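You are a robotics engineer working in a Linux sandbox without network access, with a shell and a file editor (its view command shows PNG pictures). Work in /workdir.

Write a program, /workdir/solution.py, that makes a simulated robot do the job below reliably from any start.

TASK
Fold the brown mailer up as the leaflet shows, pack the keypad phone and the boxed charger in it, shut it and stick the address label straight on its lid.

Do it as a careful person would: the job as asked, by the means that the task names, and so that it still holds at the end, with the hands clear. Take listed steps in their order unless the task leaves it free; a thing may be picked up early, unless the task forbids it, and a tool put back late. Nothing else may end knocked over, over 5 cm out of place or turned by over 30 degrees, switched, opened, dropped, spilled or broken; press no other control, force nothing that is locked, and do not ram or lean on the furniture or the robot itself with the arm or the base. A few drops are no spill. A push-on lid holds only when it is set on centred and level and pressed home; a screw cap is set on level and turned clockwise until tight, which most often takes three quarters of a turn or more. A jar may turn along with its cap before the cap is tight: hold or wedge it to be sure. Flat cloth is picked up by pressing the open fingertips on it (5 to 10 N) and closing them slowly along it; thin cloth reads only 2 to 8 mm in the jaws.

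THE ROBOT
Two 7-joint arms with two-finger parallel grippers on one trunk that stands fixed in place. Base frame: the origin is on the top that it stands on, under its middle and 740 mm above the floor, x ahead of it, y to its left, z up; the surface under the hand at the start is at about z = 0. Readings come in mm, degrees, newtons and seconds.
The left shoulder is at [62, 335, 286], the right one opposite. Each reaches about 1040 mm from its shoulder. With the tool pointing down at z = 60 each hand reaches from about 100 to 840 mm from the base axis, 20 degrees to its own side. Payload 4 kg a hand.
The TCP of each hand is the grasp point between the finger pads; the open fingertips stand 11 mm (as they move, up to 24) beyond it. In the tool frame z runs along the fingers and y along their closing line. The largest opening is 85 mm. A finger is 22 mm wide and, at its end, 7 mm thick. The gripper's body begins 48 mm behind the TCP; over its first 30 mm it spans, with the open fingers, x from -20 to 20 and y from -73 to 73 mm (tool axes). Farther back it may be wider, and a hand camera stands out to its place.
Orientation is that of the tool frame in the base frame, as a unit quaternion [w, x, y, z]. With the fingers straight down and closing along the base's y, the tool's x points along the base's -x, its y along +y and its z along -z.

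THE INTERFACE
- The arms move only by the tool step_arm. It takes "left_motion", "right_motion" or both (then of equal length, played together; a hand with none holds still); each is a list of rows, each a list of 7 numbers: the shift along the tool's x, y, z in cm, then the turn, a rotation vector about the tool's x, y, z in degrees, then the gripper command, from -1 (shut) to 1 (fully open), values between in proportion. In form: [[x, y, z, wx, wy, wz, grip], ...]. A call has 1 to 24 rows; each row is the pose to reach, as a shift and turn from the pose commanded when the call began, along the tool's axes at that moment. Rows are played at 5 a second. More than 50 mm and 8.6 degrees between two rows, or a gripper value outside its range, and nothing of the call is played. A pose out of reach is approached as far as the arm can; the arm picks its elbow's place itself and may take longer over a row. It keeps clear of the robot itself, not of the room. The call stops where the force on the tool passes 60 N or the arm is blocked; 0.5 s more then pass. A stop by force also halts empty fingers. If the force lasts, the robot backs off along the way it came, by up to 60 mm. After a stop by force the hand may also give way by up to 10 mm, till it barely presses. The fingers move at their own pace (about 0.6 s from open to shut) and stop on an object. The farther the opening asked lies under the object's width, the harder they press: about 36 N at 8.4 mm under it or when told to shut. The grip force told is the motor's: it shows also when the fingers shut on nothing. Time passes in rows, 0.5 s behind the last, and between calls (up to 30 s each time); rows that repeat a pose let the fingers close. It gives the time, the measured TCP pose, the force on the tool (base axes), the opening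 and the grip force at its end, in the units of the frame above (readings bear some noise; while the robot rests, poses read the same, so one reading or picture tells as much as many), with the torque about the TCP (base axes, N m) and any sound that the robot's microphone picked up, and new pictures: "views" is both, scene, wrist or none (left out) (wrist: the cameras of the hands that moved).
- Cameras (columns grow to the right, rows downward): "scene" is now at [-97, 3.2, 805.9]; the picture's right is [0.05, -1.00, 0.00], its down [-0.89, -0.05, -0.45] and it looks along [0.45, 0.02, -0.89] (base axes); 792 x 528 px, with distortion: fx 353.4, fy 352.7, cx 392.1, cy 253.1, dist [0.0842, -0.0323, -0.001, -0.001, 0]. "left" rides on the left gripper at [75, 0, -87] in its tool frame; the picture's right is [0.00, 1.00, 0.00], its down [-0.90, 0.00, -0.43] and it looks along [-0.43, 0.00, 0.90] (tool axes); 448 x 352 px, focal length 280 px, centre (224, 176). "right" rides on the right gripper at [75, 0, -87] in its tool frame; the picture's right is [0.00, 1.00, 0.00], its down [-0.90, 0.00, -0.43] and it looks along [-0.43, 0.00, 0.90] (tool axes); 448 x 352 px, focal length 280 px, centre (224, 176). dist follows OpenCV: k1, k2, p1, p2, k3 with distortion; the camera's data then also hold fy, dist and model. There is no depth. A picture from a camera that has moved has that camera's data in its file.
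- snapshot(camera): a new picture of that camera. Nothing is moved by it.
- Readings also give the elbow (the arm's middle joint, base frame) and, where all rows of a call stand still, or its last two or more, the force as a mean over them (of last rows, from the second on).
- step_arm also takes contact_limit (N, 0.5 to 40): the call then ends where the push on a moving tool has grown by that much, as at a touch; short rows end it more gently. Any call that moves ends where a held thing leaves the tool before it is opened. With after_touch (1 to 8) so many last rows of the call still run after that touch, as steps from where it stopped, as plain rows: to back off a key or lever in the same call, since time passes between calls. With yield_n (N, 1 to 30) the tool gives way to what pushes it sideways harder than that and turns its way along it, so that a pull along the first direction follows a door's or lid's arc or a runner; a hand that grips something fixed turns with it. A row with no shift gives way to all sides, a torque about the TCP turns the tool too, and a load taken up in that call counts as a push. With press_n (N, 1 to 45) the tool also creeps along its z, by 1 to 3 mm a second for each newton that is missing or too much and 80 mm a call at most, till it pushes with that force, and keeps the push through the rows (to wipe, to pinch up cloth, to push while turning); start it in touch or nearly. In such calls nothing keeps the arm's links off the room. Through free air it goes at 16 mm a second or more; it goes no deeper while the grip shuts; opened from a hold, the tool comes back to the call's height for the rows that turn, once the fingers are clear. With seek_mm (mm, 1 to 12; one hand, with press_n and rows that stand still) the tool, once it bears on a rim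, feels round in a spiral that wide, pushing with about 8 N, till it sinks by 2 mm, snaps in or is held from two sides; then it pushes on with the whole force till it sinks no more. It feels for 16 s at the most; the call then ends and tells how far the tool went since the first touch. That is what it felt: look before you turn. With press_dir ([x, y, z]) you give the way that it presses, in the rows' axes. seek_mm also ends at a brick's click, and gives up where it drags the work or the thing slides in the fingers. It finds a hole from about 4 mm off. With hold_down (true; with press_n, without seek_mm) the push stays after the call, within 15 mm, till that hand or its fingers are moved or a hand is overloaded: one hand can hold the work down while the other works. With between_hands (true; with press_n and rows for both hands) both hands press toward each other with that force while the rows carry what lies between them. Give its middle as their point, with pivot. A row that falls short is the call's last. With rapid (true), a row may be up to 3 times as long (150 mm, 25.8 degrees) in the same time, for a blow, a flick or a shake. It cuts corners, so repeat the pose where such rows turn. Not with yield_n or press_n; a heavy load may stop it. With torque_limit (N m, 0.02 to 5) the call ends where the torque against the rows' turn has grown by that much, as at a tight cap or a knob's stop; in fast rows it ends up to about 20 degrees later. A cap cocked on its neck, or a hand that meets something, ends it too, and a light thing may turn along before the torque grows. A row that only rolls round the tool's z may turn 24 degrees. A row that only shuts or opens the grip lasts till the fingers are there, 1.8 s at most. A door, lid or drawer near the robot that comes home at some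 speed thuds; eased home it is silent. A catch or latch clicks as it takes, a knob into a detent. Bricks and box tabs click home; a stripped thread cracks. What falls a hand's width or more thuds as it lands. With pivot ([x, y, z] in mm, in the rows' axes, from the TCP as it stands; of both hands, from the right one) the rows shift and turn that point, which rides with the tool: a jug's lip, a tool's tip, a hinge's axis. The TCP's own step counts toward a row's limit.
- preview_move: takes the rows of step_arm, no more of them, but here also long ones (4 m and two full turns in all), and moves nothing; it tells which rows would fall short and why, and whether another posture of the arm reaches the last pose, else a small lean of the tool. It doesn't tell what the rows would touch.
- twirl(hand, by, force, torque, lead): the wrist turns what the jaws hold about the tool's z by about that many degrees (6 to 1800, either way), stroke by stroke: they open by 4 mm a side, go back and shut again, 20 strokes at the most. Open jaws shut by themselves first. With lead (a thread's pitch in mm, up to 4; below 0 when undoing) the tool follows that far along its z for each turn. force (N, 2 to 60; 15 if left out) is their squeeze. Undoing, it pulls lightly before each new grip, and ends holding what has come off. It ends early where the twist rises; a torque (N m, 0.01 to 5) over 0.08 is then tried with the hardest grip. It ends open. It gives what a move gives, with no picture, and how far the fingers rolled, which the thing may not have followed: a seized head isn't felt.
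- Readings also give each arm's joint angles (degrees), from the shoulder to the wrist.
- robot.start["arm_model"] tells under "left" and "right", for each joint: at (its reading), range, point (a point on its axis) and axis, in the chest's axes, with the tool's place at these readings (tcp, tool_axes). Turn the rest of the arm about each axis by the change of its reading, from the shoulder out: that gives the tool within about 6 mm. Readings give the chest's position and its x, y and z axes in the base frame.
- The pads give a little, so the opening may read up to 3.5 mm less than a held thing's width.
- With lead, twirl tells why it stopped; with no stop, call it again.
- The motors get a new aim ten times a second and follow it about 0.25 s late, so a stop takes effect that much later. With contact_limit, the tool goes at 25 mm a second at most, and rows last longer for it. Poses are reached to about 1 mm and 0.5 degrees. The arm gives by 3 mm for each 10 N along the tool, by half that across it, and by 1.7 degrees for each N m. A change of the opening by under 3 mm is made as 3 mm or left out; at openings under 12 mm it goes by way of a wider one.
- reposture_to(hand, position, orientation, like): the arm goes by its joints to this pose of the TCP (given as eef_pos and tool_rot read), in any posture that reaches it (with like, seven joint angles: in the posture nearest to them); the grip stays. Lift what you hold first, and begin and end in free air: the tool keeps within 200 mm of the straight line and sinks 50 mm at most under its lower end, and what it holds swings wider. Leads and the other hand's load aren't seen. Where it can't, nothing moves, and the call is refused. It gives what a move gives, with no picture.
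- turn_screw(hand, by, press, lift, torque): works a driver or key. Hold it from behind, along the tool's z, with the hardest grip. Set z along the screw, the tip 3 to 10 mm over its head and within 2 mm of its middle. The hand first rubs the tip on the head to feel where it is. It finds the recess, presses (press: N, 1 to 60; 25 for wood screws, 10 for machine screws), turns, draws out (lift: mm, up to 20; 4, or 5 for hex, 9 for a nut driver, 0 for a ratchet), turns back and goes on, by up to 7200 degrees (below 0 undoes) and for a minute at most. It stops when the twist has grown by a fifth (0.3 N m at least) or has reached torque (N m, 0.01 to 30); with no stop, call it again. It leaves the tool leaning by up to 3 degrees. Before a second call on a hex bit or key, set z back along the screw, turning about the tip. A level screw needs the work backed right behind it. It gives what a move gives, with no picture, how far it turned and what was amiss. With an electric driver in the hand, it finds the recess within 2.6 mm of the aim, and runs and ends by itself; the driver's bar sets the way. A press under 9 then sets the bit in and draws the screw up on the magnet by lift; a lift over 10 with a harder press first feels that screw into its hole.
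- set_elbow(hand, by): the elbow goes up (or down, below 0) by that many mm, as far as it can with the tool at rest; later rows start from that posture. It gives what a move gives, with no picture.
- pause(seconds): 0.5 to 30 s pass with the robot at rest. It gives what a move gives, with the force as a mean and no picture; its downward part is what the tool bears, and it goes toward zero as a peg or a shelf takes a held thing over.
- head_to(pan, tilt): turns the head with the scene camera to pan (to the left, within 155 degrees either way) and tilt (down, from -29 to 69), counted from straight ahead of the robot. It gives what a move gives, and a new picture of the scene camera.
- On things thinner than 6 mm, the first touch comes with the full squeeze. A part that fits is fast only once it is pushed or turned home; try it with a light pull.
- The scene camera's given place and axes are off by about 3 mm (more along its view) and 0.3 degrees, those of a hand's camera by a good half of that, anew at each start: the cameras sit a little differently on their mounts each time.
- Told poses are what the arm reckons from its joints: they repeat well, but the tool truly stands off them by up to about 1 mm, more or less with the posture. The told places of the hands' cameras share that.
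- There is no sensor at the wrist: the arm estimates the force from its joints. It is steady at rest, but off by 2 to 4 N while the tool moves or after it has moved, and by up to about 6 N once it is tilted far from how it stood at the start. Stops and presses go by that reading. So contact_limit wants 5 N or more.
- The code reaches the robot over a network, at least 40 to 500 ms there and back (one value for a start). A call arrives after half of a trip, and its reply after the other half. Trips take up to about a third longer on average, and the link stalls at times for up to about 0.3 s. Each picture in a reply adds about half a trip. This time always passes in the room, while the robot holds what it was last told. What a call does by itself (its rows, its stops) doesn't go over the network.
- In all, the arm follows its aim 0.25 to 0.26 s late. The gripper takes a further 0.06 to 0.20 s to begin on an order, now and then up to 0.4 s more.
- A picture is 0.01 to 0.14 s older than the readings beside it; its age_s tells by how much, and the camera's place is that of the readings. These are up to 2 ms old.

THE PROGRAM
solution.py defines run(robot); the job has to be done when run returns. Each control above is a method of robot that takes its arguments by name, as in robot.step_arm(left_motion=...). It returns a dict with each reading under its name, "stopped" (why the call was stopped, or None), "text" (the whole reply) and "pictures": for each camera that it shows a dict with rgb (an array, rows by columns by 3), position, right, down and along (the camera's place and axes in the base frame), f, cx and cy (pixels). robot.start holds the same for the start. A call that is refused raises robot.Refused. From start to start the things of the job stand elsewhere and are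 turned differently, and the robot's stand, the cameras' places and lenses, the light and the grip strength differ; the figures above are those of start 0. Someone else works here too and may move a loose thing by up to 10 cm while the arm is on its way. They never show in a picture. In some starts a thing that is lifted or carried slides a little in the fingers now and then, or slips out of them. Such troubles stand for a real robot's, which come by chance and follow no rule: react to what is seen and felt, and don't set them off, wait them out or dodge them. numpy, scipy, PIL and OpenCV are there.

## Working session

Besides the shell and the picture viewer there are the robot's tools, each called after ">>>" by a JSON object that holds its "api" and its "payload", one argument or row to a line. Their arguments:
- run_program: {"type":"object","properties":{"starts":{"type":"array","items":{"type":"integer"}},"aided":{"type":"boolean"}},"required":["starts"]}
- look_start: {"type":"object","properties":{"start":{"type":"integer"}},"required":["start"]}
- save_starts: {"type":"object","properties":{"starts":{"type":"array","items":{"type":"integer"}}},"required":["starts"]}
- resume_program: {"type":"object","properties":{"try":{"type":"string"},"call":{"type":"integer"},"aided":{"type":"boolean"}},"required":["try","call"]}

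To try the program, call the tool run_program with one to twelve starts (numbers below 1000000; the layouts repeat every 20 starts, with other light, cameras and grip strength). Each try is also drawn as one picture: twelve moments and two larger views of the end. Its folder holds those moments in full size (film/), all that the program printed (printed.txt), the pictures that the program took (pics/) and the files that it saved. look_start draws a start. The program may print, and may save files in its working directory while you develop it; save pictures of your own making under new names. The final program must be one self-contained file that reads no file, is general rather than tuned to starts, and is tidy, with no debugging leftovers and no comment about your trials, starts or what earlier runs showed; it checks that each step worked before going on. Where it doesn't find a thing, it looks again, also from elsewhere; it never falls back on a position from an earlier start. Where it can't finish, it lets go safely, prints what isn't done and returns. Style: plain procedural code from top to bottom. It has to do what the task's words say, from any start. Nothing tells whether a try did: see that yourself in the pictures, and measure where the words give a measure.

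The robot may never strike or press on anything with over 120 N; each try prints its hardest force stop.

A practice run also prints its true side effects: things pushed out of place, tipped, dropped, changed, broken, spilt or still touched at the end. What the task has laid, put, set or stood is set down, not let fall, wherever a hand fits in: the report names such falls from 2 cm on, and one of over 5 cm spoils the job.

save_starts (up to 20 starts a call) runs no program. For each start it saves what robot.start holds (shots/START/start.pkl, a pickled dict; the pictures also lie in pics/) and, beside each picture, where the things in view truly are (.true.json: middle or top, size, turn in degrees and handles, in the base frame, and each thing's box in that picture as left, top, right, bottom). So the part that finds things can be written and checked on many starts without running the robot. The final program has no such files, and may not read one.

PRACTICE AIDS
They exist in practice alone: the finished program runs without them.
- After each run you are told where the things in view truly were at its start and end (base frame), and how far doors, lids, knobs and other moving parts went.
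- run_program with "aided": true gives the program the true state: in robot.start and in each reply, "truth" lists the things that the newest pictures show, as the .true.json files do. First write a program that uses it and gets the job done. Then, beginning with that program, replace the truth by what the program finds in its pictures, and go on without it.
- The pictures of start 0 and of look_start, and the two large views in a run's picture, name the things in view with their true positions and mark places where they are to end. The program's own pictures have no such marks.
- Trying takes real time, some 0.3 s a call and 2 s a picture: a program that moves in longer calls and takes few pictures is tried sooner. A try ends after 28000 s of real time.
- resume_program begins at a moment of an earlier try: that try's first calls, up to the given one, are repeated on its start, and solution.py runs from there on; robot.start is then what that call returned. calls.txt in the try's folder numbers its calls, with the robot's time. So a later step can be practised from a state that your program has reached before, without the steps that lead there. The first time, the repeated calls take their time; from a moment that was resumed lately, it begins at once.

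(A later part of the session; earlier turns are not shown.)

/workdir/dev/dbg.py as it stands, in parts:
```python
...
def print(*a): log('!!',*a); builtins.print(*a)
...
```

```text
truly, parts that move: brown mailer right lid wing turns from 90 (shut) to 0 (open) degrees: 0 at the start, 0 to 168.2 on the way, 98.3 at the end; brown mailer left inner wall turns from 90 (shut) to 0 (open) degrees: 0 at the start, 0 to 109.6 on the way, 95 at the end; brown mailer right back ear turns from 90 (shut) to 0 (open) degrees: 0 at the start, -41 to 161.7 on the way, 89.5 at the end; brown mailer lid turns from 90 (shut) to 0 (open) degrees: -0 at the start, -52.7 to 91.4 on the way, 91 at the end; brown mailer left wall top turns from 90 (shut) to 0 (open) degrees: 0 at the start, 0 to 92.5 on the way, 84.3 at the end; brown mailer back wall turns from 90 (shut) to 0 (open) degrees: -0 at the start, -0.1 to 151.5 on the way, 91.2 at the end; brown mailer tuck flap turns from 90 (shut) to 0 (open) degrees: -0 at the start, -0 to 140.9 on the way, 88.6 at the end; brown mailer left outer wall turns from 90 (shut) to 0 (open) degrees: -0 at the start, -0.1 to 90.4 on the way, 89.6 at the end
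Trying again: stopped in row 1 (right hand): the force on the tool passed its limit at 60 N (the readings are from after the stop); the commanded pose is now the measured one
Done.

start 1003: the program ran to its end; ended at 1017 s after 557 calls; force stops 0; side effects: none; picture: runs/067_start1003/film.png
truly, at the start (base frame, mm): brown mailer middle [355.0, -53.0, 2.0], turned -69.0 degrees; keypad phone middle [299.0, 298.0, 8.0], turned -37.0 degrees; brown mailer inside top [359.0, -52.0, 3.0], turned -69.0 degrees; boxed charger middle [102.0, 131.0, 12.0], turned -97.0 degrees; address label middle [252.0, -378.0, 75.0], turned -67.0 degrees; brown mailer left lid wing middle [473.0, 111.0, 2.0], turned to 0.0 degrees (shut 90.0, open 0.0); brown mailer left back ear middle [391.0, 88.0, 2.0], turned to 0.0 degrees (shut 90.0, open 0.0); brown mailer right inner wall middle [427.0, -239.0, 2.0], turned to 0.0 degrees (shut 90.0, open 0.0); brown mailer lid middle [513.0, 8.0, 2.0], turned to -0.0 degrees (shut 90.0, open 0.0); brown mailer right wall top middle [415.0, -207.0, 2.0], turned to 0.0 degrees (shut 90.0, open 0.0); brown mailer back wall middle [435.0, -22.0, 2.0], turned to -0.0 degrees (shut 90.0, open 0.0); brown mailer left outer wall middle [308.0, 68.0, 2.0], turned to -0.0 degrees (shut 90.0, open 0.0); brown mailer left wall top middle [296.0, 101.0, 2.0], turned to 0.0 degrees (shut 90.0, open 0.0); brown mailer right outer wall middle [402.0, -174.0, 2.0], turned to -0.0 degrees (shut 90.0, open 0.0); brown mailer right back ear middle [477.0, -133.0, 2.0], turned to 0.0 degrees (shut 90.0, open 0.0); brown mailer left inner wall middle [283.0, 133.0, 2.0], turned to 0.0 degrees (shut 90.0, open 0.0)
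truly, at the end (base frame, mm): address label middle [385.0, -64.0, 64.0], turned 91.0 degrees; brown mailer left wall top middle [386.0, -167.0, 65.0], turned to 90.4 degrees (shut 90.0, open 0.0); brown mailer left lid wing middle [385.0, -157.0, 40.0], turned to 95.0 degrees (shut 90.0, open 0.0); brown mailer left outer wall middle [386.0, -170.0, 33.0], turned to 89.6 degrees (shut 90.0, open 0.0); brown mailer left inner wall middle [386.0, -163.0, 34.0], turned to 89.0 degrees (shut 90.0, open 0.0); brown mailer lid middle [385.0, -72.0, 63.0], turned to 90.8 degrees (shut 90.0, open 0.0); label feeder middle [288.0, -357.0, 38.0], turned -62.0 degrees; brown mailer back wall middle [332.0, -73.0, 33.0], turned to 91.2 degrees (shut 90.0, open 0.0); brown mailer right wall top middle [384.0, 23.0, 65.0], turned to 89.7 degrees (shut 90.0, open 0.0); brown mailer tuck flap middle [436.0, -71.0, 33.0], turned to 88.8 degrees (shut 90.0, open 0.0); brown mailer front wall middle [439.0, -71.0, 33.0], turned to 89.2 degrees (shut 90.0, open 0.0); brown mailer right outer wall middle [384.0, 27.0, 33.0], turned to 89.6 degrees (shut 90.0, open 0.0); brown mailer right inner wall middle [384.0, 19.0, 34.0], turned to 89.6 degrees (shut 90.0, open 0.0); brown mailer right lid wing middle [383.0, 12.0, 40.0], turned to 98.1 degrees (shut 90.0, open 0.0); leaflet middle [596.0, 358.0, 133.0], turned -89.0 degrees
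truly, parts that move: brown mailer left lid wing turns from 90 (shut) to 0 (open) degrees: 0 at the start, 0 to 164.2 on the way, 95 at the end; brown mailer left back ear turns from 90 (shut) to 0 (open) degrees: 0 at the start, -47.3 to 157.1 on the way, 89.5 at the end; brown mailer right inner wall turns from 90 (shut) to 0 (open) degrees: 0 at the start, 0 to 109.5 on the way, 89.6 at the end; brown mailer lid turns from 90 (shut) to 0 (open) degrees: -0 at the start, -61.4 to 91.4 on the way, 90.8 at the end; brown mailer right wall top turns from 90 (shut) to 0 (open) degrees: 0 at the start, -0.7 to 93.3 on the way, 89.7 at the end; brown mailer back wall turns from 90 (shut) to 0 (open) degrees: -0 at the start, -0 to 153.1 on the way, 91.2 at the end; brown mailer left outer wall turns from 90 (shut) to 0 (open) degrees: -0 at the start, -0 to 90.4 on the way, 89.6 at the end; brown mailer left wall top turns from 90 (shut) to 0 (open) degrees: 0 at the start, 0 to 93.1 on the way, 90.4 at the end
Done.

start 1004: the program ran to its end; ended at 1113 s after 585 calls; force stops 0; side effects: none; picture: runs/067_start1004/film.png
truly, at the start (base frame, mm): brown mailer middle [258.0, 10.0, 2.0], turned -80.0 degrees; keypad phone middle [281.0, 338.0, 8.0], turned 35.0 degrees; brown mailer inside top [262.0, 11.0, 3.0], turned -80.0 degrees; boxed charger middle [425.0, 373.0, 12.0], turned 54.0 degrees; address label middle [351.0, -319.0, 75.0], turned -78.0 degrees; brown mailer right lid wing middle [443.0, -71.0, 2.0], turned to 0.0 degrees (shut 90.0, open 0.0); brown mailer right back ear middle [360.0, -93.0, 2.0], turned to 0.0 degrees (shut 90.0, open 0.0); leaflet middle [641.0, 415.0, 133.0], turned -90.0 degrees; brown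 mailer lid middle [425.0, 38.0, 2.0], turned to -0.0 degrees (shut 90.0, open 0.0); label feeder middle [387.0, -311.0, 38.0], turned -78.0 degrees; brown mailer back wall middle [342.0, 24.0, 2.0], turned to -0.0 degrees (shut 90.0, open 0.0); brown mailer tuck flap middle [504.0, 51.0, 2.0], turned to -0.0 degrees (shut 90.0, open 0.0); brown mailer right outer wall middle [279.0, -118.0, 2.0], turned to -0.0 degrees (shut 90.0, open 0.0); brown mailer right wall top middle [285.0, -153.0, 2.0], turned to 0.0 degrees (shut 90.0, open 0.0); brown mailer right inner wall middle [291.0, -186.0, 2.0], turned to 0.0 degrees (shut 90.0, open 0.0); brown mailer left lid wing middle [407.0, 147.0, 2.0], turned to 0.0 degrees (shut 90.0, open 0.0)
truly, at the end (base frame, mm): address label middle [427.0, 10.0, 65.0], turned -89.0 degrees; label feeder middle [387.0, -311.0, 38.0], turned -78.0 degrees; brown mailer right wall top middle [427.0, 97.0, 65.0], turned to 85.8 degrees (shut 90.0, open 0.0); brown mailer left wall top middle [430.0, -93.0, 65.0], turned to 84.8 degrees (shut 90.0, open 0.0); brown mailer right outer wall middle [427.0, 100.0, 33.0], turned to 89.6 degrees (shut 90.0, open 0.0); brown mailer right lid wing middle [426.0, 85.0, 40.0], turned to 99.4 degrees (shut 90.0, open 0.0); brown mailer right inner wall middle [427.0, 93.0, 34.0], turned to 93.5 degrees (shut 90.0, open 0.0); brown mailer left outer wall middle [430.0, -97.0, 33.0], turned to 89.6 degrees (shut 90.0, open 0.0); brown mailer left lid wing middle [429.0, -83.0, 40.0], turned to 95.6 degrees (shut 90.0, open 0.0); brown mailer left inner wall middle [430.0, -90.0, 34.0], turned to 94.6 degrees (shut 90.0, open 0.0); brown mailer lid middle [428.0, 2.0, 63.0], turned to 90.7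 degrees (shut 90.0, open 0.0); brown mailer back wall middle [375.0, 1.0, 33.0], turned to 91.2 degrees (shut 90.0, open 0.0); brown mailer tuck flap middle [480.0, 3.0, 33.0], turned to 88.9 degrees (shut 90.0, open 0.0); brown mailer front wall middle [483.0, 3.0, 33.0], turned to 89.2 degrees (shut 90.0, open 0.0); leaflet middle [641.0, 415.0, 133.0], turned -90.0 degrees
truly, parts that move: brown mailer right lid wing turns from 90 (shut) to 0 (open) degrees: 0 at the start, -0.5 to 170.1 on the way, 99.4 at the end; brown mailer right back ear turns from 90 (shut) to 0 (open) degrees: 0 at the start, -43.8 to 161.2 on the way, 89.5 at the end; brown mailer lid turns from 90 (shut) to 0 (open) degrees: -0 at the start, -53.2 to 91.5 on the way, 90.7 at the end; brown mailer back wall turns from 90 (shut) to 0 (open) degrees: -0 at the start, -0.1 to 152.1 on the way, 91.2 at the end; brown mailer tuck flap turns from 90 (shut) to 0 (open) degrees: -0 at the start, -0 to 142.4 on the way, 88.9 at the end; brown mailer right outer wall turns from 90 (shut) to 0 (open) degrees: -0 at the start, -0 to 90.4 on the way, 89.6 at the end; brown mailer right wall top turns from 90 (shut) to 0 (open) degrees: 0 at the start, -0.8 to 92.8 on the way, 85.8 at the end; brown mailer right inner wall turns from 90 (shut) to 0 (open) degrees: 0 at the start, 0 to 110.1 on the way, 93.5 at the end
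Trying again: the fingers did not close on the charger
Done.

start 1005: the program ran to its end; ended at 1171 s after 567 calls; force stops 0; side effects: none; picture: runs/067_start1005/film.png
truly, at the start (base frame, mm): brown mailer middle [344.0, 218.0, 2.0], turned -84.0 degrees; keypad phone middle [167.0, 581.0, 8.0], turned 146.0 degrees; brown mailer inside top [348.0, 219.0, 3.0], turned -84.0 degrees; boxed charger middle [375.0, 647.0, 12.0], turned -42.0 degrees; address label middle [240.0, -131.0, 75.0], turned -54.0 degrees; brown mailer right wall top middle [362.0, 55.0, 2.0], turned to 0.0 degrees (shut 90.0, open 0.0); brown mailer right inner wall middle [365.0, 20.0, 2.0], turned to 0.0 degrees (shut 90.0, open 0.0); brown mailer right outer wall middle [358.0, 89.0, 2.0], turned to -0.0 degrees (shut 90.0, open 0.0); brown mailer right back ear middle [440.0, 109.0, 2.0], turned to 0.0 degrees (shut 90.0, open 0.0); label feeder middle [270.0, -109.0, 38.0], turned -54.0 degrees; brown mailer right front ear middle [273.0, 91.0, 2.0], turned to -0.0 degrees (shut 90.0, open 0.0); brown mailer right lid wing middle [525.0, 127.0, 2.0], turned to 0.0 degrees (shut 90.0, open 0.0); brown mailer back wall middle [429.0, 228.0, 2.0], turned to -0.0 degrees (shut 90.0, open 0.0); brown mailer front wall middle [259.0, 209.0, 2.0], turned to 0.0 degrees (shut 90.0, open 0.0); brown mailer lid middle [513.0, 237.0, 2.0], turned to -0.0 degrees (shut 90.0, open 0.0); brown mailer left inner wall middle [323.0, 416.0, 2.0], turned to 0.0 degrees (shut 90.0, open 0.0)
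truly, at the end (base frame, mm): address label middle [465.0, -135.0, 65.0], turned -87.0 degrees; brown mailer left wall top middle [469.0, -238.0, 65.0], turned to 86.7 degrees (shut 90.0, open 0.0); brown mailer lid middle [465.0, -143.0, 63.0], turned to 90.5 degrees (shut 90.0, open 0.0); brown mailer left lid wing middle [468.0, -228.0, 40.0], turned to 95.3 degrees (shut 90.0, open 0.0); brown mailer back wall middle [412.0, -146.0, 33.0], turned to 91.2 degrees (shut 90.0, open 0.0); brown mailer left inner wall middle [469.0, -235.0, 34.0], turned to 92.7 degrees (shut 90.0, open 0.0); brown mailer left outer wall middle [469.0, -242.0, 33.0], turned to 89.6 degrees (shut 90.0, open 0.0); label feeder middle [270.0, -109.0, 38.0], turned -54.0 degrees; brown mailer right wall top middle [461.0, -48.0, 65.0], turned to 88.8 degrees (shut 90.0, open 0.0); brown mailer tuck flap middle [516.0, -141.0, 33.0], turned to 89.1 degrees (shut 90.0, open 0.0); brown mailer front wall middle [519.0, -141.0, 33.0], turned to 89.2 degrees (shut 90.0, open 0.0); brown mailer right lid wing middle [460.0, -60.0, 40.0], turned to 97.7 degrees (shut 90.0, open 0.0); brown mailer right inner wall middle [461.0, -52.0, 34.0], turned to 90.5 degrees (shut 90.0, open 0.0); brown mailer right outer wall middle [460.0, -45.0, 33.0], turned to 89.6 degrees (shut 90.0, open 0.0); wide plug middle [376.0, -452.0, 4.0], turned -90.0 degrees; white lead middle [283.0, -473.0, 2.0]
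truly, parts that move: brown mailer right wall top turns from 90 (shut) to 0 (open) degrees: 0 at the start, -0.8 to 93.7 on the way, 88.8 at the end; brown mailer right inner wall turns from 90 (shut) to 0 (open) degrees: 0 at the start, 0 to 110.3 on the way, 90.5 at the end; brown mailer right outer wall turns from 90 (shut) to 0 (open) degrees: -0 at the start, -0 to 90.5 on the way, 89.6 at the end; brown mailer right back ear turns from 90 (shut) to 0 (open) degrees: 0 at the start, -43.7 to 162.8 on the way, 89.5 at the end; brown mailer right front ear turns from 90 (shut) to 0 (open) degrees: -0 at the start, -3.8 to 162 on the way, 89.5 at the end; brown mailer right lid wing turns from 90 (shut) to 0 (open) degrees: 0 at the start, 0 to 167.4 on the way, 97.7 at the end; brown mailer back wall turns from 90 (shut) to 0 (open) degrees: -0 at the start, -0.2 to 152.1 on the way, 91.2 at the end; brown mailer front wall turns from 90 (shut) to 0 (open) degrees: 0 at the start, 0 to 136.6 on the way, 89.2 at the end
Trying again: stopped in row 5 (left hand): the force on the tool changed by as much as was asked; the commanded pose now lies on the row's line, as far along as the tool got
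Done.

start 1006: the program ran to its end; ended at 1013 s after 584 calls; force stops 0; side effects: none; picture: runs/067_start1006/film.png
truly, at the start (base frame, mm): brown mailer middle [347.0, -177.0, 2.0], turned -128.0 degrees; keypad phone middle [174.0, 26.0, 8.0], turned 175.0 degrees; brown mailer inside top [351.0, -180.0, 3.0], turned -128.0 degrees; boxed charger middle [369.0, 63.0, 12.0], turned -30.0 degrees; address label middle [191.0, -515.0, 75.0], turned -89.0 degrees; brown mailer left inner wall middle [471.0, -21.0, 2.0], turned to 0.0 degrees (shut 90.0, open 0.0); brown mailer left wall top middle [450.0, -48.0, 2.0], turned to 0.0 degrees (shut 90.0, open 0.0); leaflet middle [624.0, 198.0, 133.0], turned -94.0 degrees; brown mailer left outer wall middle [428.0, -76.0, 2.0], turned to -0.0 degrees (shut 90.0, open 0.0); brown mailer left back ear middle [487.0, -137.0, 2.0], turned to 0.0 degrees (shut 90.0, open 0.0); label feeder middle [228.0, -515.0, 38.0], turned -89.0 degrees; loan phone middle [559.0, -888.0, 68.0], turned -90.0 degrees; wide plug middle [376.0, -852.0, 4.0], turned -90.0 degrees; brown mailer left lid wing middle [549.0, -197.0, 2.0], turned to 0.0 degrees (shut 90.0, open 0.0); brown mailer left front ear middle [355.0, -32.0, 2.0], turned to -0.0 degrees (shut 90.0, open 0.0); narrow plug middle [376.0, -892.0, 4.0], turned -90.0 degrees
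truly, at the end (base frame, mm): address label middle [379.0, -35.0, 65.0], turned 90.0 degrees; brown mailer left wall top middle [381.0, -140.0, 65.0], turned to 90.5 degrees (shut 90.0, open 0.0); brown mailer left lid wing middle [380.0, -129.0, 40.0], turned to 95.4 degrees (shut 90.0, open 0.0); brown mailer left outer wall middle [381.0, -143.0, 33.0], turned to 89.6 degrees (shut 90.0, open 0.0); brown mailer left inner wall middle [381.0, -136.0, 34.0], turned to 88.8 degrees (shut 90.0, open 0.0); brown mailer right wall top middle [381.0, 51.0, 65.0], turned to 86.7 degrees (shut 90.0, open 0.0); brown mailer lid middle [381.0, -44.0, 63.0], turned to 90.6 degrees (shut 90.0, open 0.0); brown mailer right outer wall middle [381.0, 54.0, 33.0], turned to 89.6 degrees (shut 90.0, open 0.0); brown mailer right inner wall middle [381.0, 47.0, 34.0], turned to 92.7 degrees (shut 90.0, open 0.0); brown mailer right lid wing middle [380.0, 39.0, 40.0], turned to 99.6 degrees (shut 90.0, open 0.0); brown mailer back wall middle [328.0, -45.0, 33.0], turned to 91.2 degrees (shut 90.0, open 0.0); brown mailer tuck flap middle [433.0, -44.0, 33.0], turned to 89.0 degrees (shut 90.0, open 0.0); brown mailer front wall middle [436.0, -44.0, 33.0], turned to 89.2 degrees (shut 90.0, open 0.0); leaflet middle [624.0, 198.0, 133.0], turned -94.0 degrees; label feeder middle [228.0, -515.0, 38.0], turned -89.0 degrees
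truly, parts that move: brown mailer left inner wall turns from 90 (shut) to 0 (open) degrees: 0 at the start, 0 to 110.6 on the way, 88.8 at the end; brown mailer left wall top turns from 90 (shut) to 0 (open) degrees: 0 at the start, 0 to 93.3 on the way, 90.5 at the end; brown mailer left outer wall turns from 90 (shut) to 0 (open) degrees: -0 at the start, -0 to 90.4 on the way, 89.6 at the end; brown mailer left back ear turns from 90 (shut) to 0 (open) degrees: 0 at the start, -42.6 to 156.8 on the way, 89.5 at the end; brown mailer left lid wing turns from 90 (shut) to 0 (open) degrees: 0 at the start, 0 to 164.5 on the way, 95.4 at the end; brown mailer left front ear turns from 90 (shut) to 0 (open) degrees: -0 at the start, -8.1 to 159 on the way, 89.5 at the end; brown mailer right lid wing turns from 90 (shut) to 0 (open) degrees: 0 at the start, -0.8 to 171.8 on the way, 99.6 at the end; brown mailer back wall turns from 90 (shut) to 0 (open) degrees: -0 at the start, -0.1 to 151.8 on the way, 91.2 at the end
Trying again: the fingers did not close on the charger
Done.

start 1007: the program ran to its end; ended at 945 s after 548 calls; force stops 0; side effects: none; picture: runs/067_start1007/film.png
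truly, at the start (base frame, mm): brown mailer middle [287.0, 155.0, 2.0], turned 9.0 degrees; keypad phone middle [501.0, 317.0, 8.0], turned 97.0 degrees; brown mailer inside top [286.0, 159.0, 3.0], turned 9.0 degrees; boxed charger middle [543.0, 492.0, 12.0], turned 147.0 degrees; address label middle [158.0, -158.0, 75.0], turned -157.0 degrees; brown mailer right front ear middle [417.0, 90.0, 2.0], turned to -0.0 degrees (shut 90.0, open 0.0); brown mailer front wall middle [300.0, 70.0, 2.0], turned to 0.0 degrees (shut 90.0, open 0.0); brown mailer right outer wall middle [415.0, 175.0, 2.0], turned to -0.0 degrees (shut 90.0, open 0.0); brown mailer right wall top middle [450.0, 180.0, 2.0], turned to 0.0 degrees (shut 90.0, open 0.0); brown mailer right inner wall middle [484.0, 186.0, 2.0], turned to 0.0 degrees (shut 90.0, open 0.0); brown mailer right back ear middle [391.0, 256.0, 2.0], turned to 0.0 degrees (shut 90.0, open 0.0); brown mailer left front ear middle [183.0, 53.0, 2.0], turned to -0.0 degrees (shut 90.0, open 0.0); brown mailer back wall middle [274.0, 239.0, 2.0], turned to -0.0 degrees (shut 90.0, open 0.0); brown mailer left outer wall middle [159.0, 134.0, 2.0], turned to -0.0 degrees (shut 90.0, open 0.0); brown mailer left wall top middle [124.0, 129.0, 2.0], turned to 0.0 degrees (shut 90.0, open 0.0); brown mailer left back ear middle [157.0, 219.0, 2.0], turned to 0.0 degrees (shut 90.0, open 0.0)
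truly, at the end (base frame, mm): address label middle [399.0, 16.0, 64.0], turned -88.0 degrees; brown mailer right wall top middle [395.0, 100.0, 64.0], turned to 93.3 degrees (shut 90.0, open 0.0); brown mailer left wall top middle [402.0, -90.0, 65.0], turned to 84.1 degrees (shut 90.0, open 0.0); brown mailer right outer wall middle [395.0, 104.0, 33.0], turned to 89.6 degrees (shut 90.0, open 0.0); brown mailer right inner wall middle [395.0, 97.0, 33.0], turned to 86.1 degrees (shut 90.0, open 0.0); brown mailer left outer wall middle [402.0, -93.0, 33.0], turned to 89.6 degrees (shut 90.0, open 0.0); brown mailer left lid wing middle [401.0, -80.0, 39.0], turned to 95.4 degrees (shut 90.0, open 0.0); brown mailer left inner wall middle [402.0, -86.0, 34.0], turned to 95.2 degrees (shut 90.0, open 0.0); brown mailer lid middle [398.0, 5.0, 62.0], turned to 91.2 degrees (shut 90.0, open 0.0); label feeder middle [173.0, -192.0, 38.0], turned -157.0 degrees; brown mailer back wall middle [345.0, 3.0, 33.0], turned to 91.2 degrees (shut 90.0, open 0.0); brown mailer front wall middle [453.0, 7.0, 33.0], turned to 89.2 degrees (shut 90.0, open 0.0)
truly, parts that move: brown mailer right front ear turns from 90 (shut) to 0 (open) degrees: -0 at the start, -4.9 to 162.3 on the way, 89.6 at the end; brown mailer front wall turns from 90 (shut) to 0 (open) degrees: 0 at the start, 0 to 137.3 on the way, 89.2 at the end; brown mailer right outer wall turns from 90 (shut) to 0 (open) degrees: -0 at the start, -0.1 to 90.5 on the way, 89.6 at the end; brown mailer right wall top turns from 90 (shut) to 0 (open) degrees: 0 at the start, -0.8 to 95 on the way, 93.3 at the end; brown mailer right inner wall turns from 90 (shut) to 0 (open) degrees: 0 at the start, 0 to 109.8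 on the way, 86.1 at the end; brown mailer right back ear turns from 90 (shut) to 0 (open) degrees: 0 at the start, -27.6 to 161.2 on the way, 89.5 at the end; brown mailer left front ear turns from 90 (shut) to 0 (open) degrees: -0 at the start, -4.9 to 158.4 on the way, 89.5 at the end; brown mailer back wall turns from 90 (shut) to 0 (open) degrees: -0 at the start, -0.2 to 147.7 on the way, 91.2 at the end
Done.

start 1008: the program ran to its end; ended at 957 s after 526 calls; force stops 0; side effects: none; picture: runs/067_start1008/film.png
truly, at the start (base frame, mm): brown mailer middle [434.0, 13.0, 2.0], turned 87.0 degrees; keypad phone middle [169.0, 229.0, 8.0], turned 85.0 degrees; brown mailer inside top [430.0, 14.0, 3.0], turned 87.0 degrees; boxed charger middle [396.0, 405.0, 12.0], turned 147.0 degrees; address label middle [288.0, -317.0, 75.0], turned -65.0 degrees; leaflet middle [622.0, 394.0, 133.0], turned -90.0 degrees; brown mailer left outer wall middle [428.0, -116.0, 2.0], turned to -0.0 degrees (shut 90.0, open 0.0); brown mailer left front ear middle [513.0, -109.0, 2.0], turned to -0.0 degrees (shut 90.0, open 0.0); brown mailer left wall top middle [426.0, -151.0, 2.0], turned to 0.0 degrees (shut 90.0, open 0.0); brown mailer right inner wall middle [443.0, 212.0, 2.0], turned to 0.0 degrees (shut 90.0, open 0.0); brown mailer left inner wall middle [425.0, -185.0, 2.0], turned to 0.0 degrees (shut 90.0, open 0.0); brown mailer left back ear middle [344.0, -101.0, 2.0], turned to 0.0 degrees (shut 90.0, open 0.0); brown mailer front wall middle [519.0, 10.0, 2.0], turned to 0.0 degrees (shut 90.0, open 0.0); brown mailer right wall top middle [441.0, 178.0, 2.0], turned to 0.0 degrees (shut 90.0, open 0.0); brown mailer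 right front ear middle [523.0, 128.0, 2.0], turned to -0.0 degrees (shut 90.0, open 0.0); brown mailer back wall middle [348.0, 17.0, 2.0], turned to -0.0 degrees (shut 90.0, open 0.0)
truly, at the end (base frame, mm): address label middle [411.0, 28.0, 64.0], turned -88.0 degrees; brown mailer right wall top middle [409.0, 116.0, 64.0], turned to 92.5 degrees (shut 90.0, open 0.0); label feeder middle [322.0, -302.0, 38.0], turned -65.0 degrees; brown mailer left wall top middle [414.0, -74.0, 65.0], turned to 88.0 degrees (shut 90.0, open 0.0); brown mailer right outer wall middle [409.0, 120.0, 33.0], turned to 89.6 degrees (shut 90.0, open 0.0); brown mailer right lid wing middle [409.0, 106.0, 39.0], turned to 94.8 degrees (shut 90.0, open 0.0); brown mailer right inner wall middle [409.0, 113.0, 33.0], turned to 86.9 degrees (shut 90.0, open 0.0); brown mailer left outer wall middle [414.0, -77.0, 33.0], turned to 89.6 degrees (shut 90.0, open 0.0); brown mailer left lid wing middle [413.0, -64.0, 39.0], turned to 95.1 degrees (shut 90.0, open 0.0); brown mailer left inner wall middle [414.0, -70.0, 34.0], turned to 91.3 degrees (shut 90.0, open 0.0); brown mailer lid middle [411.0, 21.0, 63.0], turned to 90.9 degrees (shut 90.0, open 0.0); brown mailer back wall middle [358.0, 20.0, 33.0], turned to 91.2 degrees (shut 90.0, open 0.0); brown mailer tuck flap middle [463.0, 23.0, 33.0], turned to 88.7 degrees (shut 90.0, open 0.0); brown mailer front wall middle [466.0, 23.0, 33.0], turned to 89.2 degrees (shut 90.0, open 0.0); leaflet middle [622.0, 394.0, 133.0], turned -90.0 degrees
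truly, parts that move: brown mailer left outer wall turns from 90 (shut) to 0 (open) degrees: -0 at the start, -0 to 90.4 on the way, 89.6 at the end; brown mailer left front ear turns from 90 (shut) to 0 (open) degrees: -0 at the start, -4.9 to 159.6 on the way, 89.5 at the end; brown mailer left wall top turns from 90 (shut) to 0 (open) degrees: 0 at the start, 0 to 92.5 on the way, 88 at the end; brown mailer right inner wall turns from 90 (shut) to 0 (open) degrees: 0 at the start, 0 to 109.1 on the way, 86.9 at the end; brown mailer left inner wall turns from 90 (shut) to 0 (open) degrees: 0 at the start, 0 to 110.6 on the way, 91.3 at the end; brown mailer left back ear turns from 90 (shut) to 0 (open) degrees: 0 at the start, -42.6 to 157 on the way, 89.5 at the end; brown mailer front wall turns from 90 (shut) to 0 (open) degrees: 0 at the start, 0 to 137.2 on the way, 89.2 at the end; brown mailer right wall top turns from 90 (shut) to 0 (open) degrees: 0 at the start, -0.8 to 93.6 on the way, 92.5 at the end
Done.

start 1009: the program ran to its end; ended at 1027 s after 567 calls; force stops 0; side effects: none; picture: runs/067_start1009/film.png
truly, at the start (base frame, mm): brown mailer middle [289.0, -53.0, 2.0], turned 6.0 degrees; keypad phone middle [301.0, 284.0, 8.0], turned -151.0 degrees; brown mailer inside top [288.0, -49.0, 3.0], turned 6.0 degrees; boxed charger middle [430.0, 212.0, 12.0], turned 46.0 degrees; address label middle [436.0, -305.0, 75.0], turned -102.0 degrees; leaflet middle [620.0, 261.0, 133.0], turned -91.0 degrees; label feeder middle [472.0, -313.0, 38.0], turned -102.0 degrees; brown mailer right lid wing middle [381.0, 127.0, 2.0], turned to 0.0 degrees (shut 90.0, open 0.0); brown mailer right front ear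 middle [415.0, -125.0, 2.0], turned to -0.0 degrees (shut 90.0, open 0.0); brown mailer right back ear middle [398.0, 43.0, 2.0], turned to 0.0 degrees (shut 90.0, open 0.0); brown mailer tuck flap middle [263.0, 195.0, 2.0], turned to -0.0 degrees (shut 90.0, open 0.0); brown mailer right inner wall middle [487.0, -33.0, 2.0], turned to 0.0 degrees (shut 90.0, open 0.0); brown mailer right wall top middle [453.0, -36.0, 2.0], turned to 0.0 degrees (shut 90.0, open 0.0); brown mailer lid middle [271.0, 115.0, 2.0], turned to -0.0 degrees (shut 90.0, open 0.0); brown mailer right outer wall middle [418.0, -40.0, 2.0], turned to -0.0 degrees (shut 90.0, open 0.0); brown mailer front wall middle [297.0, -138.0, 2.0], turned to 0.0 degrees (shut 90.0, open 0.0)
truly, at the end (base frame, mm): address label middle [394.0, 5.0, 64.0], turned -89.0 degrees; brown mailer left wall top middle [394.0, -99.0, 65.0], turned to 88.4 degrees (shut 90.0, open 0.0); brown mailer right wall top middle [393.0, 92.0, 65.0], turned to 88.2 degrees (shut 90.0, open 0.0); brown mailer left outer wall middle [394.0, -102.0, 33.0], turned to 89.6 degrees (shut 90.0, open 0.0); brown mailer left lid wing middle [393.0, -89.0, 39.0], turned to 95.0 degrees (shut 90.0, open 0.0); label feeder middle [472.0, -313.0, 38.0], turned -102.0 degrees; brown mailer left inner wall middle [394.0, -95.0, 34.0], turned to 91.0 degrees (shut 90.0, open 0.0); brown mailer right outer wall middle [393.0, 95.0, 33.0], turned to 89.6 degrees (shut 90.0, open 0.0); brown mailer right inner wall middle [393.0, 88.0, 34.0], turned to 91.1 degrees (shut 90.0, open 0.0); brown mailer lid middle [394.0, -4.0, 62.0], turned to 91.2 degrees (shut 90.0, open 0.0); leaflet middle [620.0, 261.0, 133.0], turned -91.0 degrees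; brown mailer back wall middle [340.0, -4.0, 33.0], turned to 91.2 degrees (shut 90.0, open 0.0); brown mailer tuck flap middle [445.0, -3.0, 32.0], turned to 88.4 degrees (shut 90.0, open 0.0); brown mailer front wall middle [448.0, -3.0, 33.0], turned to 89.2 degrees (shut 90.0, open 0.0)
truly, parts that move: brown mailer right lid wing turns from 90 (shut) to 0 (open) degrees: 0 at the start, -1.7 to 169.6 on the way, 98.7 at the end; brown mailer right front ear turns from 90 (shut) to 0 (open) degrees: -0 at the start, -8.2 to 158.7 on the way, 89.5 at the end; brown mailer right back ear turns from 90 (shut) to 0 (open) degrees: 0 at the start, -50 to 166.6 on the way, 89.5 at the end; brown mailer tuck flap turns from 90 (shut) to 0 (open) degrees: -0 at the start, -0 to 141.3 on the way, 88.4 at the end; brown mailer right inner wall turns from 90 (shut) to 0 (open) degrees: 0 at the start, 0 to 110.1 on the way, 91.1 at the end; brown mailer right wall top turns from 90 (shut) to 0 (open) degrees: 0 at the start, -0.9 to 93.3 on the way, 88.2 at the end; brown mailer lid turns from 90 (shut) to 0 (open) degrees: -0 at the start, -51.7 to 91.5 on the way, 91.2 at the end; brown mailer right outer wall turns from 90 (shut) to 0 (open) degrees: -0 at the start, -0 to 90.5 on the way, 89.6 at the end
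Done.

start 1010: the program ran to its end; ended at 1200 s after 536 calls; force stops 0; side effects: none; picture: runs/067_start1010/film.png
truly, at the start (base frame, mm): brown mailer middle [242.0, 54.0, 2.0], turned -56.0 degrees; keypad phone middle [284.0, 304.0, 8.0], turned 1.0 degrees; brown mailer inside top [245.0, 56.0, 3.0], turned -56.0 degrees; boxed charger middle [424.0, 341.0, 12.0], turned 26.0 degrees; address label middle [202.0, -310.0, 75.0], turned -57.0 degrees; leaflet middle [635.0, 405.0, 133.0], turned -91.0 degrees; brown mailer right wall top middle [334.0, -83.0, 2.0], turned to 0.0 degrees (shut 90.0, open 0.0); brown mailer right back ear middle [378.0, 2.0, 2.0], turned to 0.0 degrees (shut 90.0, open 0.0); brown mailer right outer wall middle [314.0, -54.0, 2.0], turned to -0.0 degrees (shut 90.0, open 0.0); brown mailer right inner wall middle [353.0, -111.0, 2.0], turned to 0.0 degrees (shut 90.0, open 0.0); brown mailer right lid wing middle [444.0, 57.0, 2.0], turned to 0.0 degrees (shut 90.0, open 0.0); brown mailer right front ear middle [238.0, -91.0, 2.0], turned to -0.0 degrees (shut 90.0, open 0.0); brown mailer tuck flap middle [449.0, 193.0, 2.0], turned to -0.0 degrees (shut 90.0, open 0.0); brown mailer left lid wing middle [321.0, 240.0, 2.0], turned to 0.0 degrees (shut 90.0, open 0.0); brown mailer back wall middle [313.0, 102.0, 2.0], turned to -0.0 degrees (shut 90.0, open 0.0); brown mailer lid middle [383.0, 149.0, 2.0], turned to -0.0 degrees (shut 90.0, open 0.0)
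truly, at the end (base frame, mm): address label middle [411.0, 5.0, 64.0], turned -89.0 degrees; brown mailer left wall top middle [417.0, -98.0, 65.0], turned to 87.8 degrees (shut 90.0, open 0.0); brown mailer right wall top middle [414.0, 92.0, 65.0], turned to 89.8 degrees (shut 90.0, open 0.0); brown mailer left outer wall middle [417.0, -101.0, 33.0], turned to 89.6 degrees (shut 90.0, open 0.0); brown mailer right outer wall middle [414.0, 96.0, 33.0], turned to 89.6 degrees (shut 90.0, open 0.0); brown mailer left lid wing middle [416.0, -88.0, 39.0], turned to 95.0 degrees (shut 90.0, open 0.0); brown mailer left inner wall middle [417.0, -94.0, 34.0], turned to 91.5 degrees (shut 90.0, open 0.0); label feeder middle [233.0, -290.0, 38.0], turned -56.0 degrees; brown mailer right lid wing middle [413.0, 80.0, 40.0], turned to 101.3 degrees (shut 90.0, open 0.0); brown mailer right inner wall middle [414.0, 89.0, 34.0], turned to 89.6 degrees (shut 90.0, open 0.0); brown mailer lid middle [415.0, -3.0, 62.0], turned to 91.2 degrees (shut 90.0, open 0.0); brown mailer back wall middle [362.0, -4.0, 33.0], turned to 91.2 degrees (shut 90.0, open 0.0); brown mailer tuck flap middle [467.0, -2.0, 32.0], turned to 88.4 degrees (shut 90.0, open 0.0); brown mailer front wall middle [470.0, -2.0, 33.0], turned to 89.2 degrees (shut 90.0, open 0.0); leaflet middle [635.0, 405.0, 133.0], turned -91.0 degrees
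truly, parts that move: brown mailer right wall top turns from 90 (shut) to 0 (open) degrees: 0 at the start, -0.8 to 93.2 on the way, 89.8 at the end; brown mailer right back ear turns from 90 (shut) to 0 (open) degrees: 0 at the start, -46.7 to 164.2 on the way, 89.5 at the end; brown mailer right outer wall turns from 90 (shut) to 0 (open) degrees: -0 at the start, -0.1 to 90.5 on the way, 89.6 at the end; brown mailer right inner wall turns from 90 (shut) to 0 (open) degrees: 0 at the start, 0 to 110.7 on the way, 89.6 at the end; brown mailer right lid wing turns from 90 (shut) to 0 (open) degrees: 0 at the start, -1.1 to 172 on the way, 101.3 at the end; brown mailer right front ear turns from 90 (shut) to 0 (open) degrees: -0 at the start, -7.7 to 158.3 on the way, 89.5 at the end; brown mailer tuck flap turns from 90 (shut) to 0 (open) degrees: -0 at the start, -0 to 140.5 on the way, 88.4 at the end; brown mailer left lid wing turns from 90 (shut) to 0 (open) degrees: 0 at the start, 0 to 165.2 on the way, 95 at the end
Done.

start 1011: the program ran to its end; ended at 1081 s after 590 calls; force stops 0; side effects: none; picture: runs/067_start1011/film.png
truly, at the start (base frame, mm): brown mailer middle [255.0, -46.0, 2.0], turned 162.0 degrees; keypad phone middle [199.0, 303.0, 8.0], turned -58.0 degrees; brown mailer inside top [254.0, -50.0, 3.0], turned 162.0 degrees; boxed charger middle [375.0, 196.0, 12.0], turned 139.0 degrees; address label middle [432.0, -353.0, 75.0], turned -67.0 degrees; label feeder middle [466.0, -339.0, 38.0], turned -67.0 degrees; leaflet middle [617.0, 264.0, 133.0], turned -90.0 degrees; brown mailer left front ear middle [393.0, -1.0, 2.0], turned to -0.0 degrees (shut 90.0, open 0.0); brown mailer front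 wall middle [280.0, 36.0, 2.0], turned to 0.0 degrees (shut 90.0, open 0.0); brown mailer left inner wall middle [445.0, -106.0, 2.0], turned to 0.0 degrees (shut 90.0, open 0.0); brown mailer left back ear middle [343.0, -162.0, 2.0], turned to 0.0 degrees (shut 90.0, open 0.0); brown mailer left wall top middle [412.0, -95.0, 2.0], turned to 0.0 degrees (shut 90.0, open 0.0); brown mailer left lid wing middle [309.0, -241.0, 2.0], turned to 0.0 degrees (shut 90.0, open 0.0); brown mailer left outer wall middle [379.0, -85.0, 2.0], turned to -0.0 degrees (shut 90.0, open 0.0); brown mailer right front ear middle [167.0, 70.0, 2.0], turned to -0.0 degrees (shut 90.0, open 0.0); brown mailer back wall middle [229.0, -127.0, 2.0], turned to -0.0 degrees (shut 90.0, open 0.0)
truly, at the end (base frame, mm): address label middle [392.0, 9.0, 64.0], turned 90.0 degrees; brown mailer left wall top middle [391.0, -98.0, 65.0], turned to 88.7 degrees (shut 90.0, open 0.0); brown mailer right wall top middle [393.0, 93.0, 65.0], turned to 87.5 degrees (shut 90.0, open 0.0); brown mailer left outer wall middle [391.0, -101.0, 33.0], turned to 89.6 degrees (shut 90.0, open 0.0); brown mailer left lid wing middle [390.0, -87.0, 39.0], turned to 95.1 degrees (shut 90.0, open 0.0); brown mailer right outer wall middle [393.0, 96.0, 33.0], turned to 89.6 degrees (shut 90.0, open 0.0); brown mailer left inner wall middle [391.0, -94.0, 34.0], turned to 90.6 degrees (shut 90.0, open 0.0); brown mailer right inner wall middle [393.0, 89.0, 34.0], turned to 91.8 degrees (shut 90.0, open 0.0); label feeder middle [466.0, -339.0, 38.0], turned -67.0 degrees; brown mailer lid middle [392.0, -2.0, 62.0], turned to 91.1 degrees (shut 90.0, open 0.0); leaflet middle [617.0, 264.0, 133.0], turned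 -90.0 degrees; brown mailer back wall middle [339.0, -2.0, 33.0], turned to 91.2 degrees (shut 90.0, open 0.0); brown mailer tuck flap middle [444.0, -3.0, 32.0], turned to 88.5 degrees (shut 90.0, open 0.0); brown mailer front wall middle [447.0, -3.0, 33.0], turned to 89.2 degrees (shut 90.0, open 0.0)
truly, parts that move: brown mailer left front ear turns from 90 (shut) to 0 (open) degrees: -0 at the start, -10.6 to 161.1 on the way, 89.6 at the end; brown mailer front wall turns from 90 (shut) to 0 (open) degrees: 0 at the start, 0 to 140 on the way, 89.2 at the end; brown mailer left inner wall turns from 90 (shut) to 0 (open) degrees: 0 at the start, 0 to 109.9 on the way, 90.6 at the end; brown mailer left back ear turns from 90 (shut) to 0 (open) degrees: 0 at the start, -23.4 to 159.1 on the way, 89.5 at the end; brown mailer left wall top turns from 90 (shut) to 0 (open) degrees: 0 at the start, 0 to 93.9 on the way, 88.7 at the end; brown mailer left lid wing turns from 90 (shut) to 0 (open) degrees: 0 at the start, 0 to 164.7 on the way, 95.1 at the end; brown mailer left outer wall turns from 90 (shut) to 0 (open) degrees: -0 at the start, -0 to 90.5 on the way, 89.6 at the end; brown mailer right front ear turns from 90 (shut) to 0 (open) degrees: -0 at the start, -10.6 to 158.7 on the way, 89.5 at the end
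Trying again: stopped in row 5 (right hand): the force on the tool changed by as much as was asked; the commanded pose now lies on the row's line, as far along as the tool got
Done.
```

```bash
cd /workdir && cmp solution.py tmp/final_v1.py && wc -l solution.py && ls runs | tail -20 && ls runs/067_start1000
```

```text
1834 solution.py
066_start301
066_start305
066_start306
066_start309
066_start310
066_start313
066_start314
066_start319
067_start1000
067_start1001
067_start1002
067_start1003
067_start1004
067_start1005
067_start1006
067_start1007
067_start1008
067_start1009
067_start1010
067_start1011
calls.txt
film
film.png
pics
printed.txt
solution.py
```

View /workdir/runs/067_start1000/film.png

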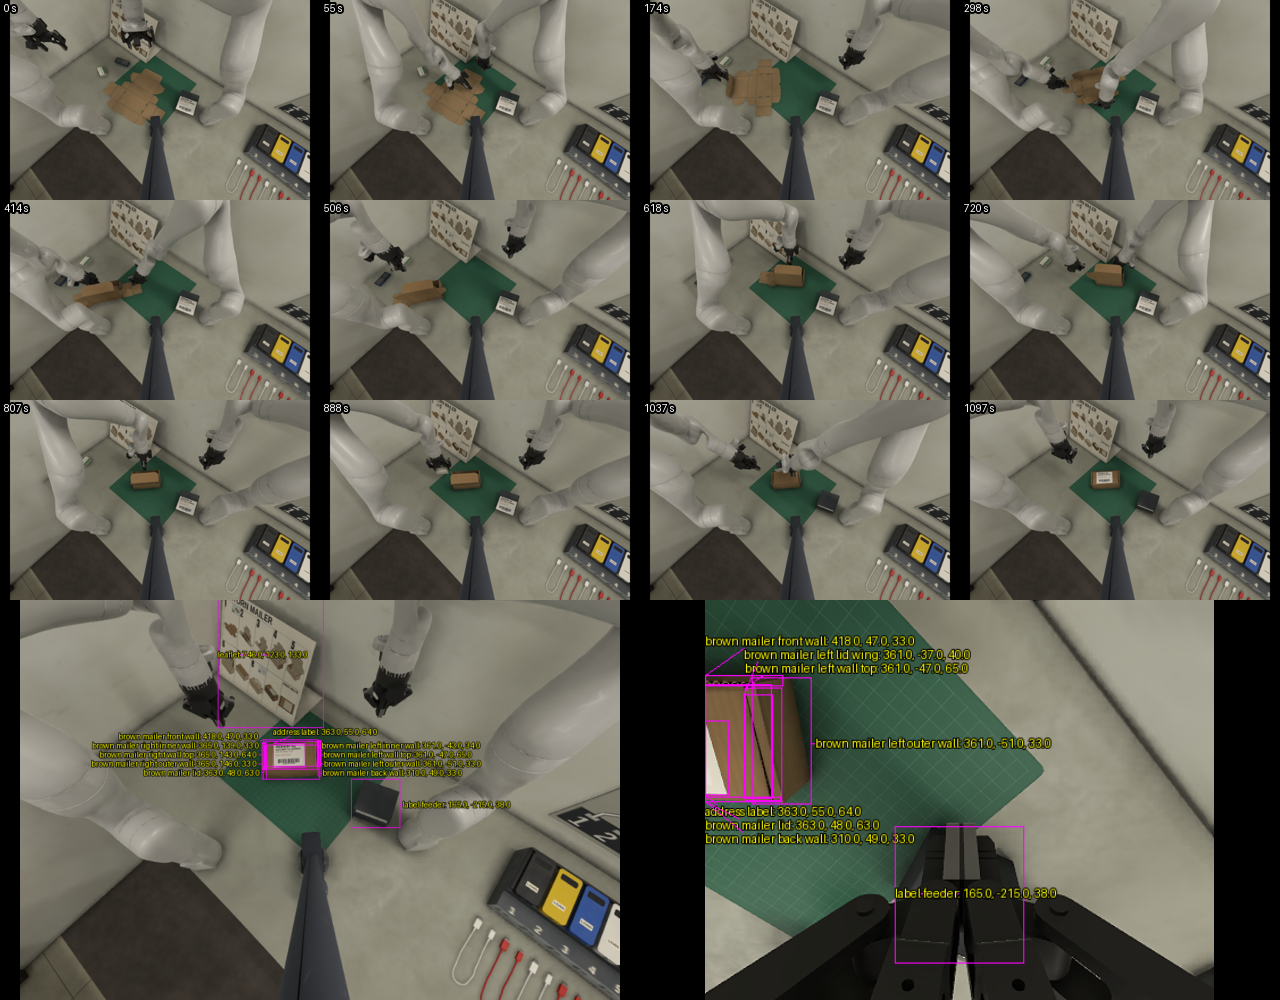

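```bash
cd /workdir && for s in 1000 1001 1002 1004 1005; do echo == $s; cat runs/067_start$s/printed.txt | head -30; done; ls runs/067_start1000/film; ls runs/067_start1000/pics | wc -l
```

```text
== 1000
Trying again: the side wall's tabs did not click home
Done.
== 1001
Trying again: the mailer is not where it was
Done.
== 1002
Trying again: stopped in row 1 (right hand): the force on the tool passed its limit at 60 N (the readings are from after the stop); the commanded pose is now the measured one
Done.
== 1004
Trying again: the fingers did not close on the charger
Done.
== 1005
Trying again: stopped in row 5 (left hand): the force on the tool changed by as much as was asked; the commanded pose now lies on the row's line, as far along as the tool got
Done.
00_0s.png
01_55s.png
02_174s.png
03_298s.png
04_414s.png
05_506s.png
06_618s.png
07_720s.png
08_807s.png
09_888s.png
10_1037s.png
11_1097s.png
290
```

```bash
cd /workdir && ls runs/067_start1000/pics | tail -60 | tr '\n' ' '; python3 - <<'E'
from PIL import Image, ImageDraw
import glob
ims=[]
for s in range(1000,1012):
    f=sorted(glob.glob(f'runs/067_start{s}/film/*.png'))[-1]
    im=Image.open(f).convert('RGB'); 
    if s==1000: print(im.size)
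    w,h=im.size
    im=im.crop((int(w*.25),int(h*.1),int(w*.75),int(h*.65))).resize((400,293),Image.LANCZOS)
    ImageDraw.Draw(im).text((4,4),str(s),fill='yellow'); ims.append(im)
S=Image.new('RGB',(1600,293*3))
for i,im in enumerate(ims): S.paste(im,(400*(i%4),293*(i//4)))
S.save('tmp/end067.png')
E
```

```text
486_left.json 486_left.png 487_right.json 487_right.png 488_scene.json 488_scene.png 498_left.json 498_left.png 499_scene.json 499_scene.png 506_left.json 506_left.png 507_scene.json 507_scene.png 512_left.json 512_left.png 520_left.json 520_left.png 521_scene.json 521_scene.png 529_left.json 529_left.png 533_left.json 533_left.png 537_left.json 537_left.png 546_left.json 546_left.png 547_scene.json 547_scene.png 552_left.json 552_left.png 560_left.json 560_left.png 561_right.json 561_right.png 562_scene.json 562_scene.png 588_left.json 588_left.png 589_right.json 589_right.png 590_scene.json 590_scene.png 592_right.json 592_right.png 626_left.json 626_left.png 627_right.json 627_right.png 628_scene.json 628_scene.png 639_right.json 639_right.png 640_scene.json 640_scene.png 651_right.json 651_right.png 652_scene.json 652_scene.png (640, 400)
```

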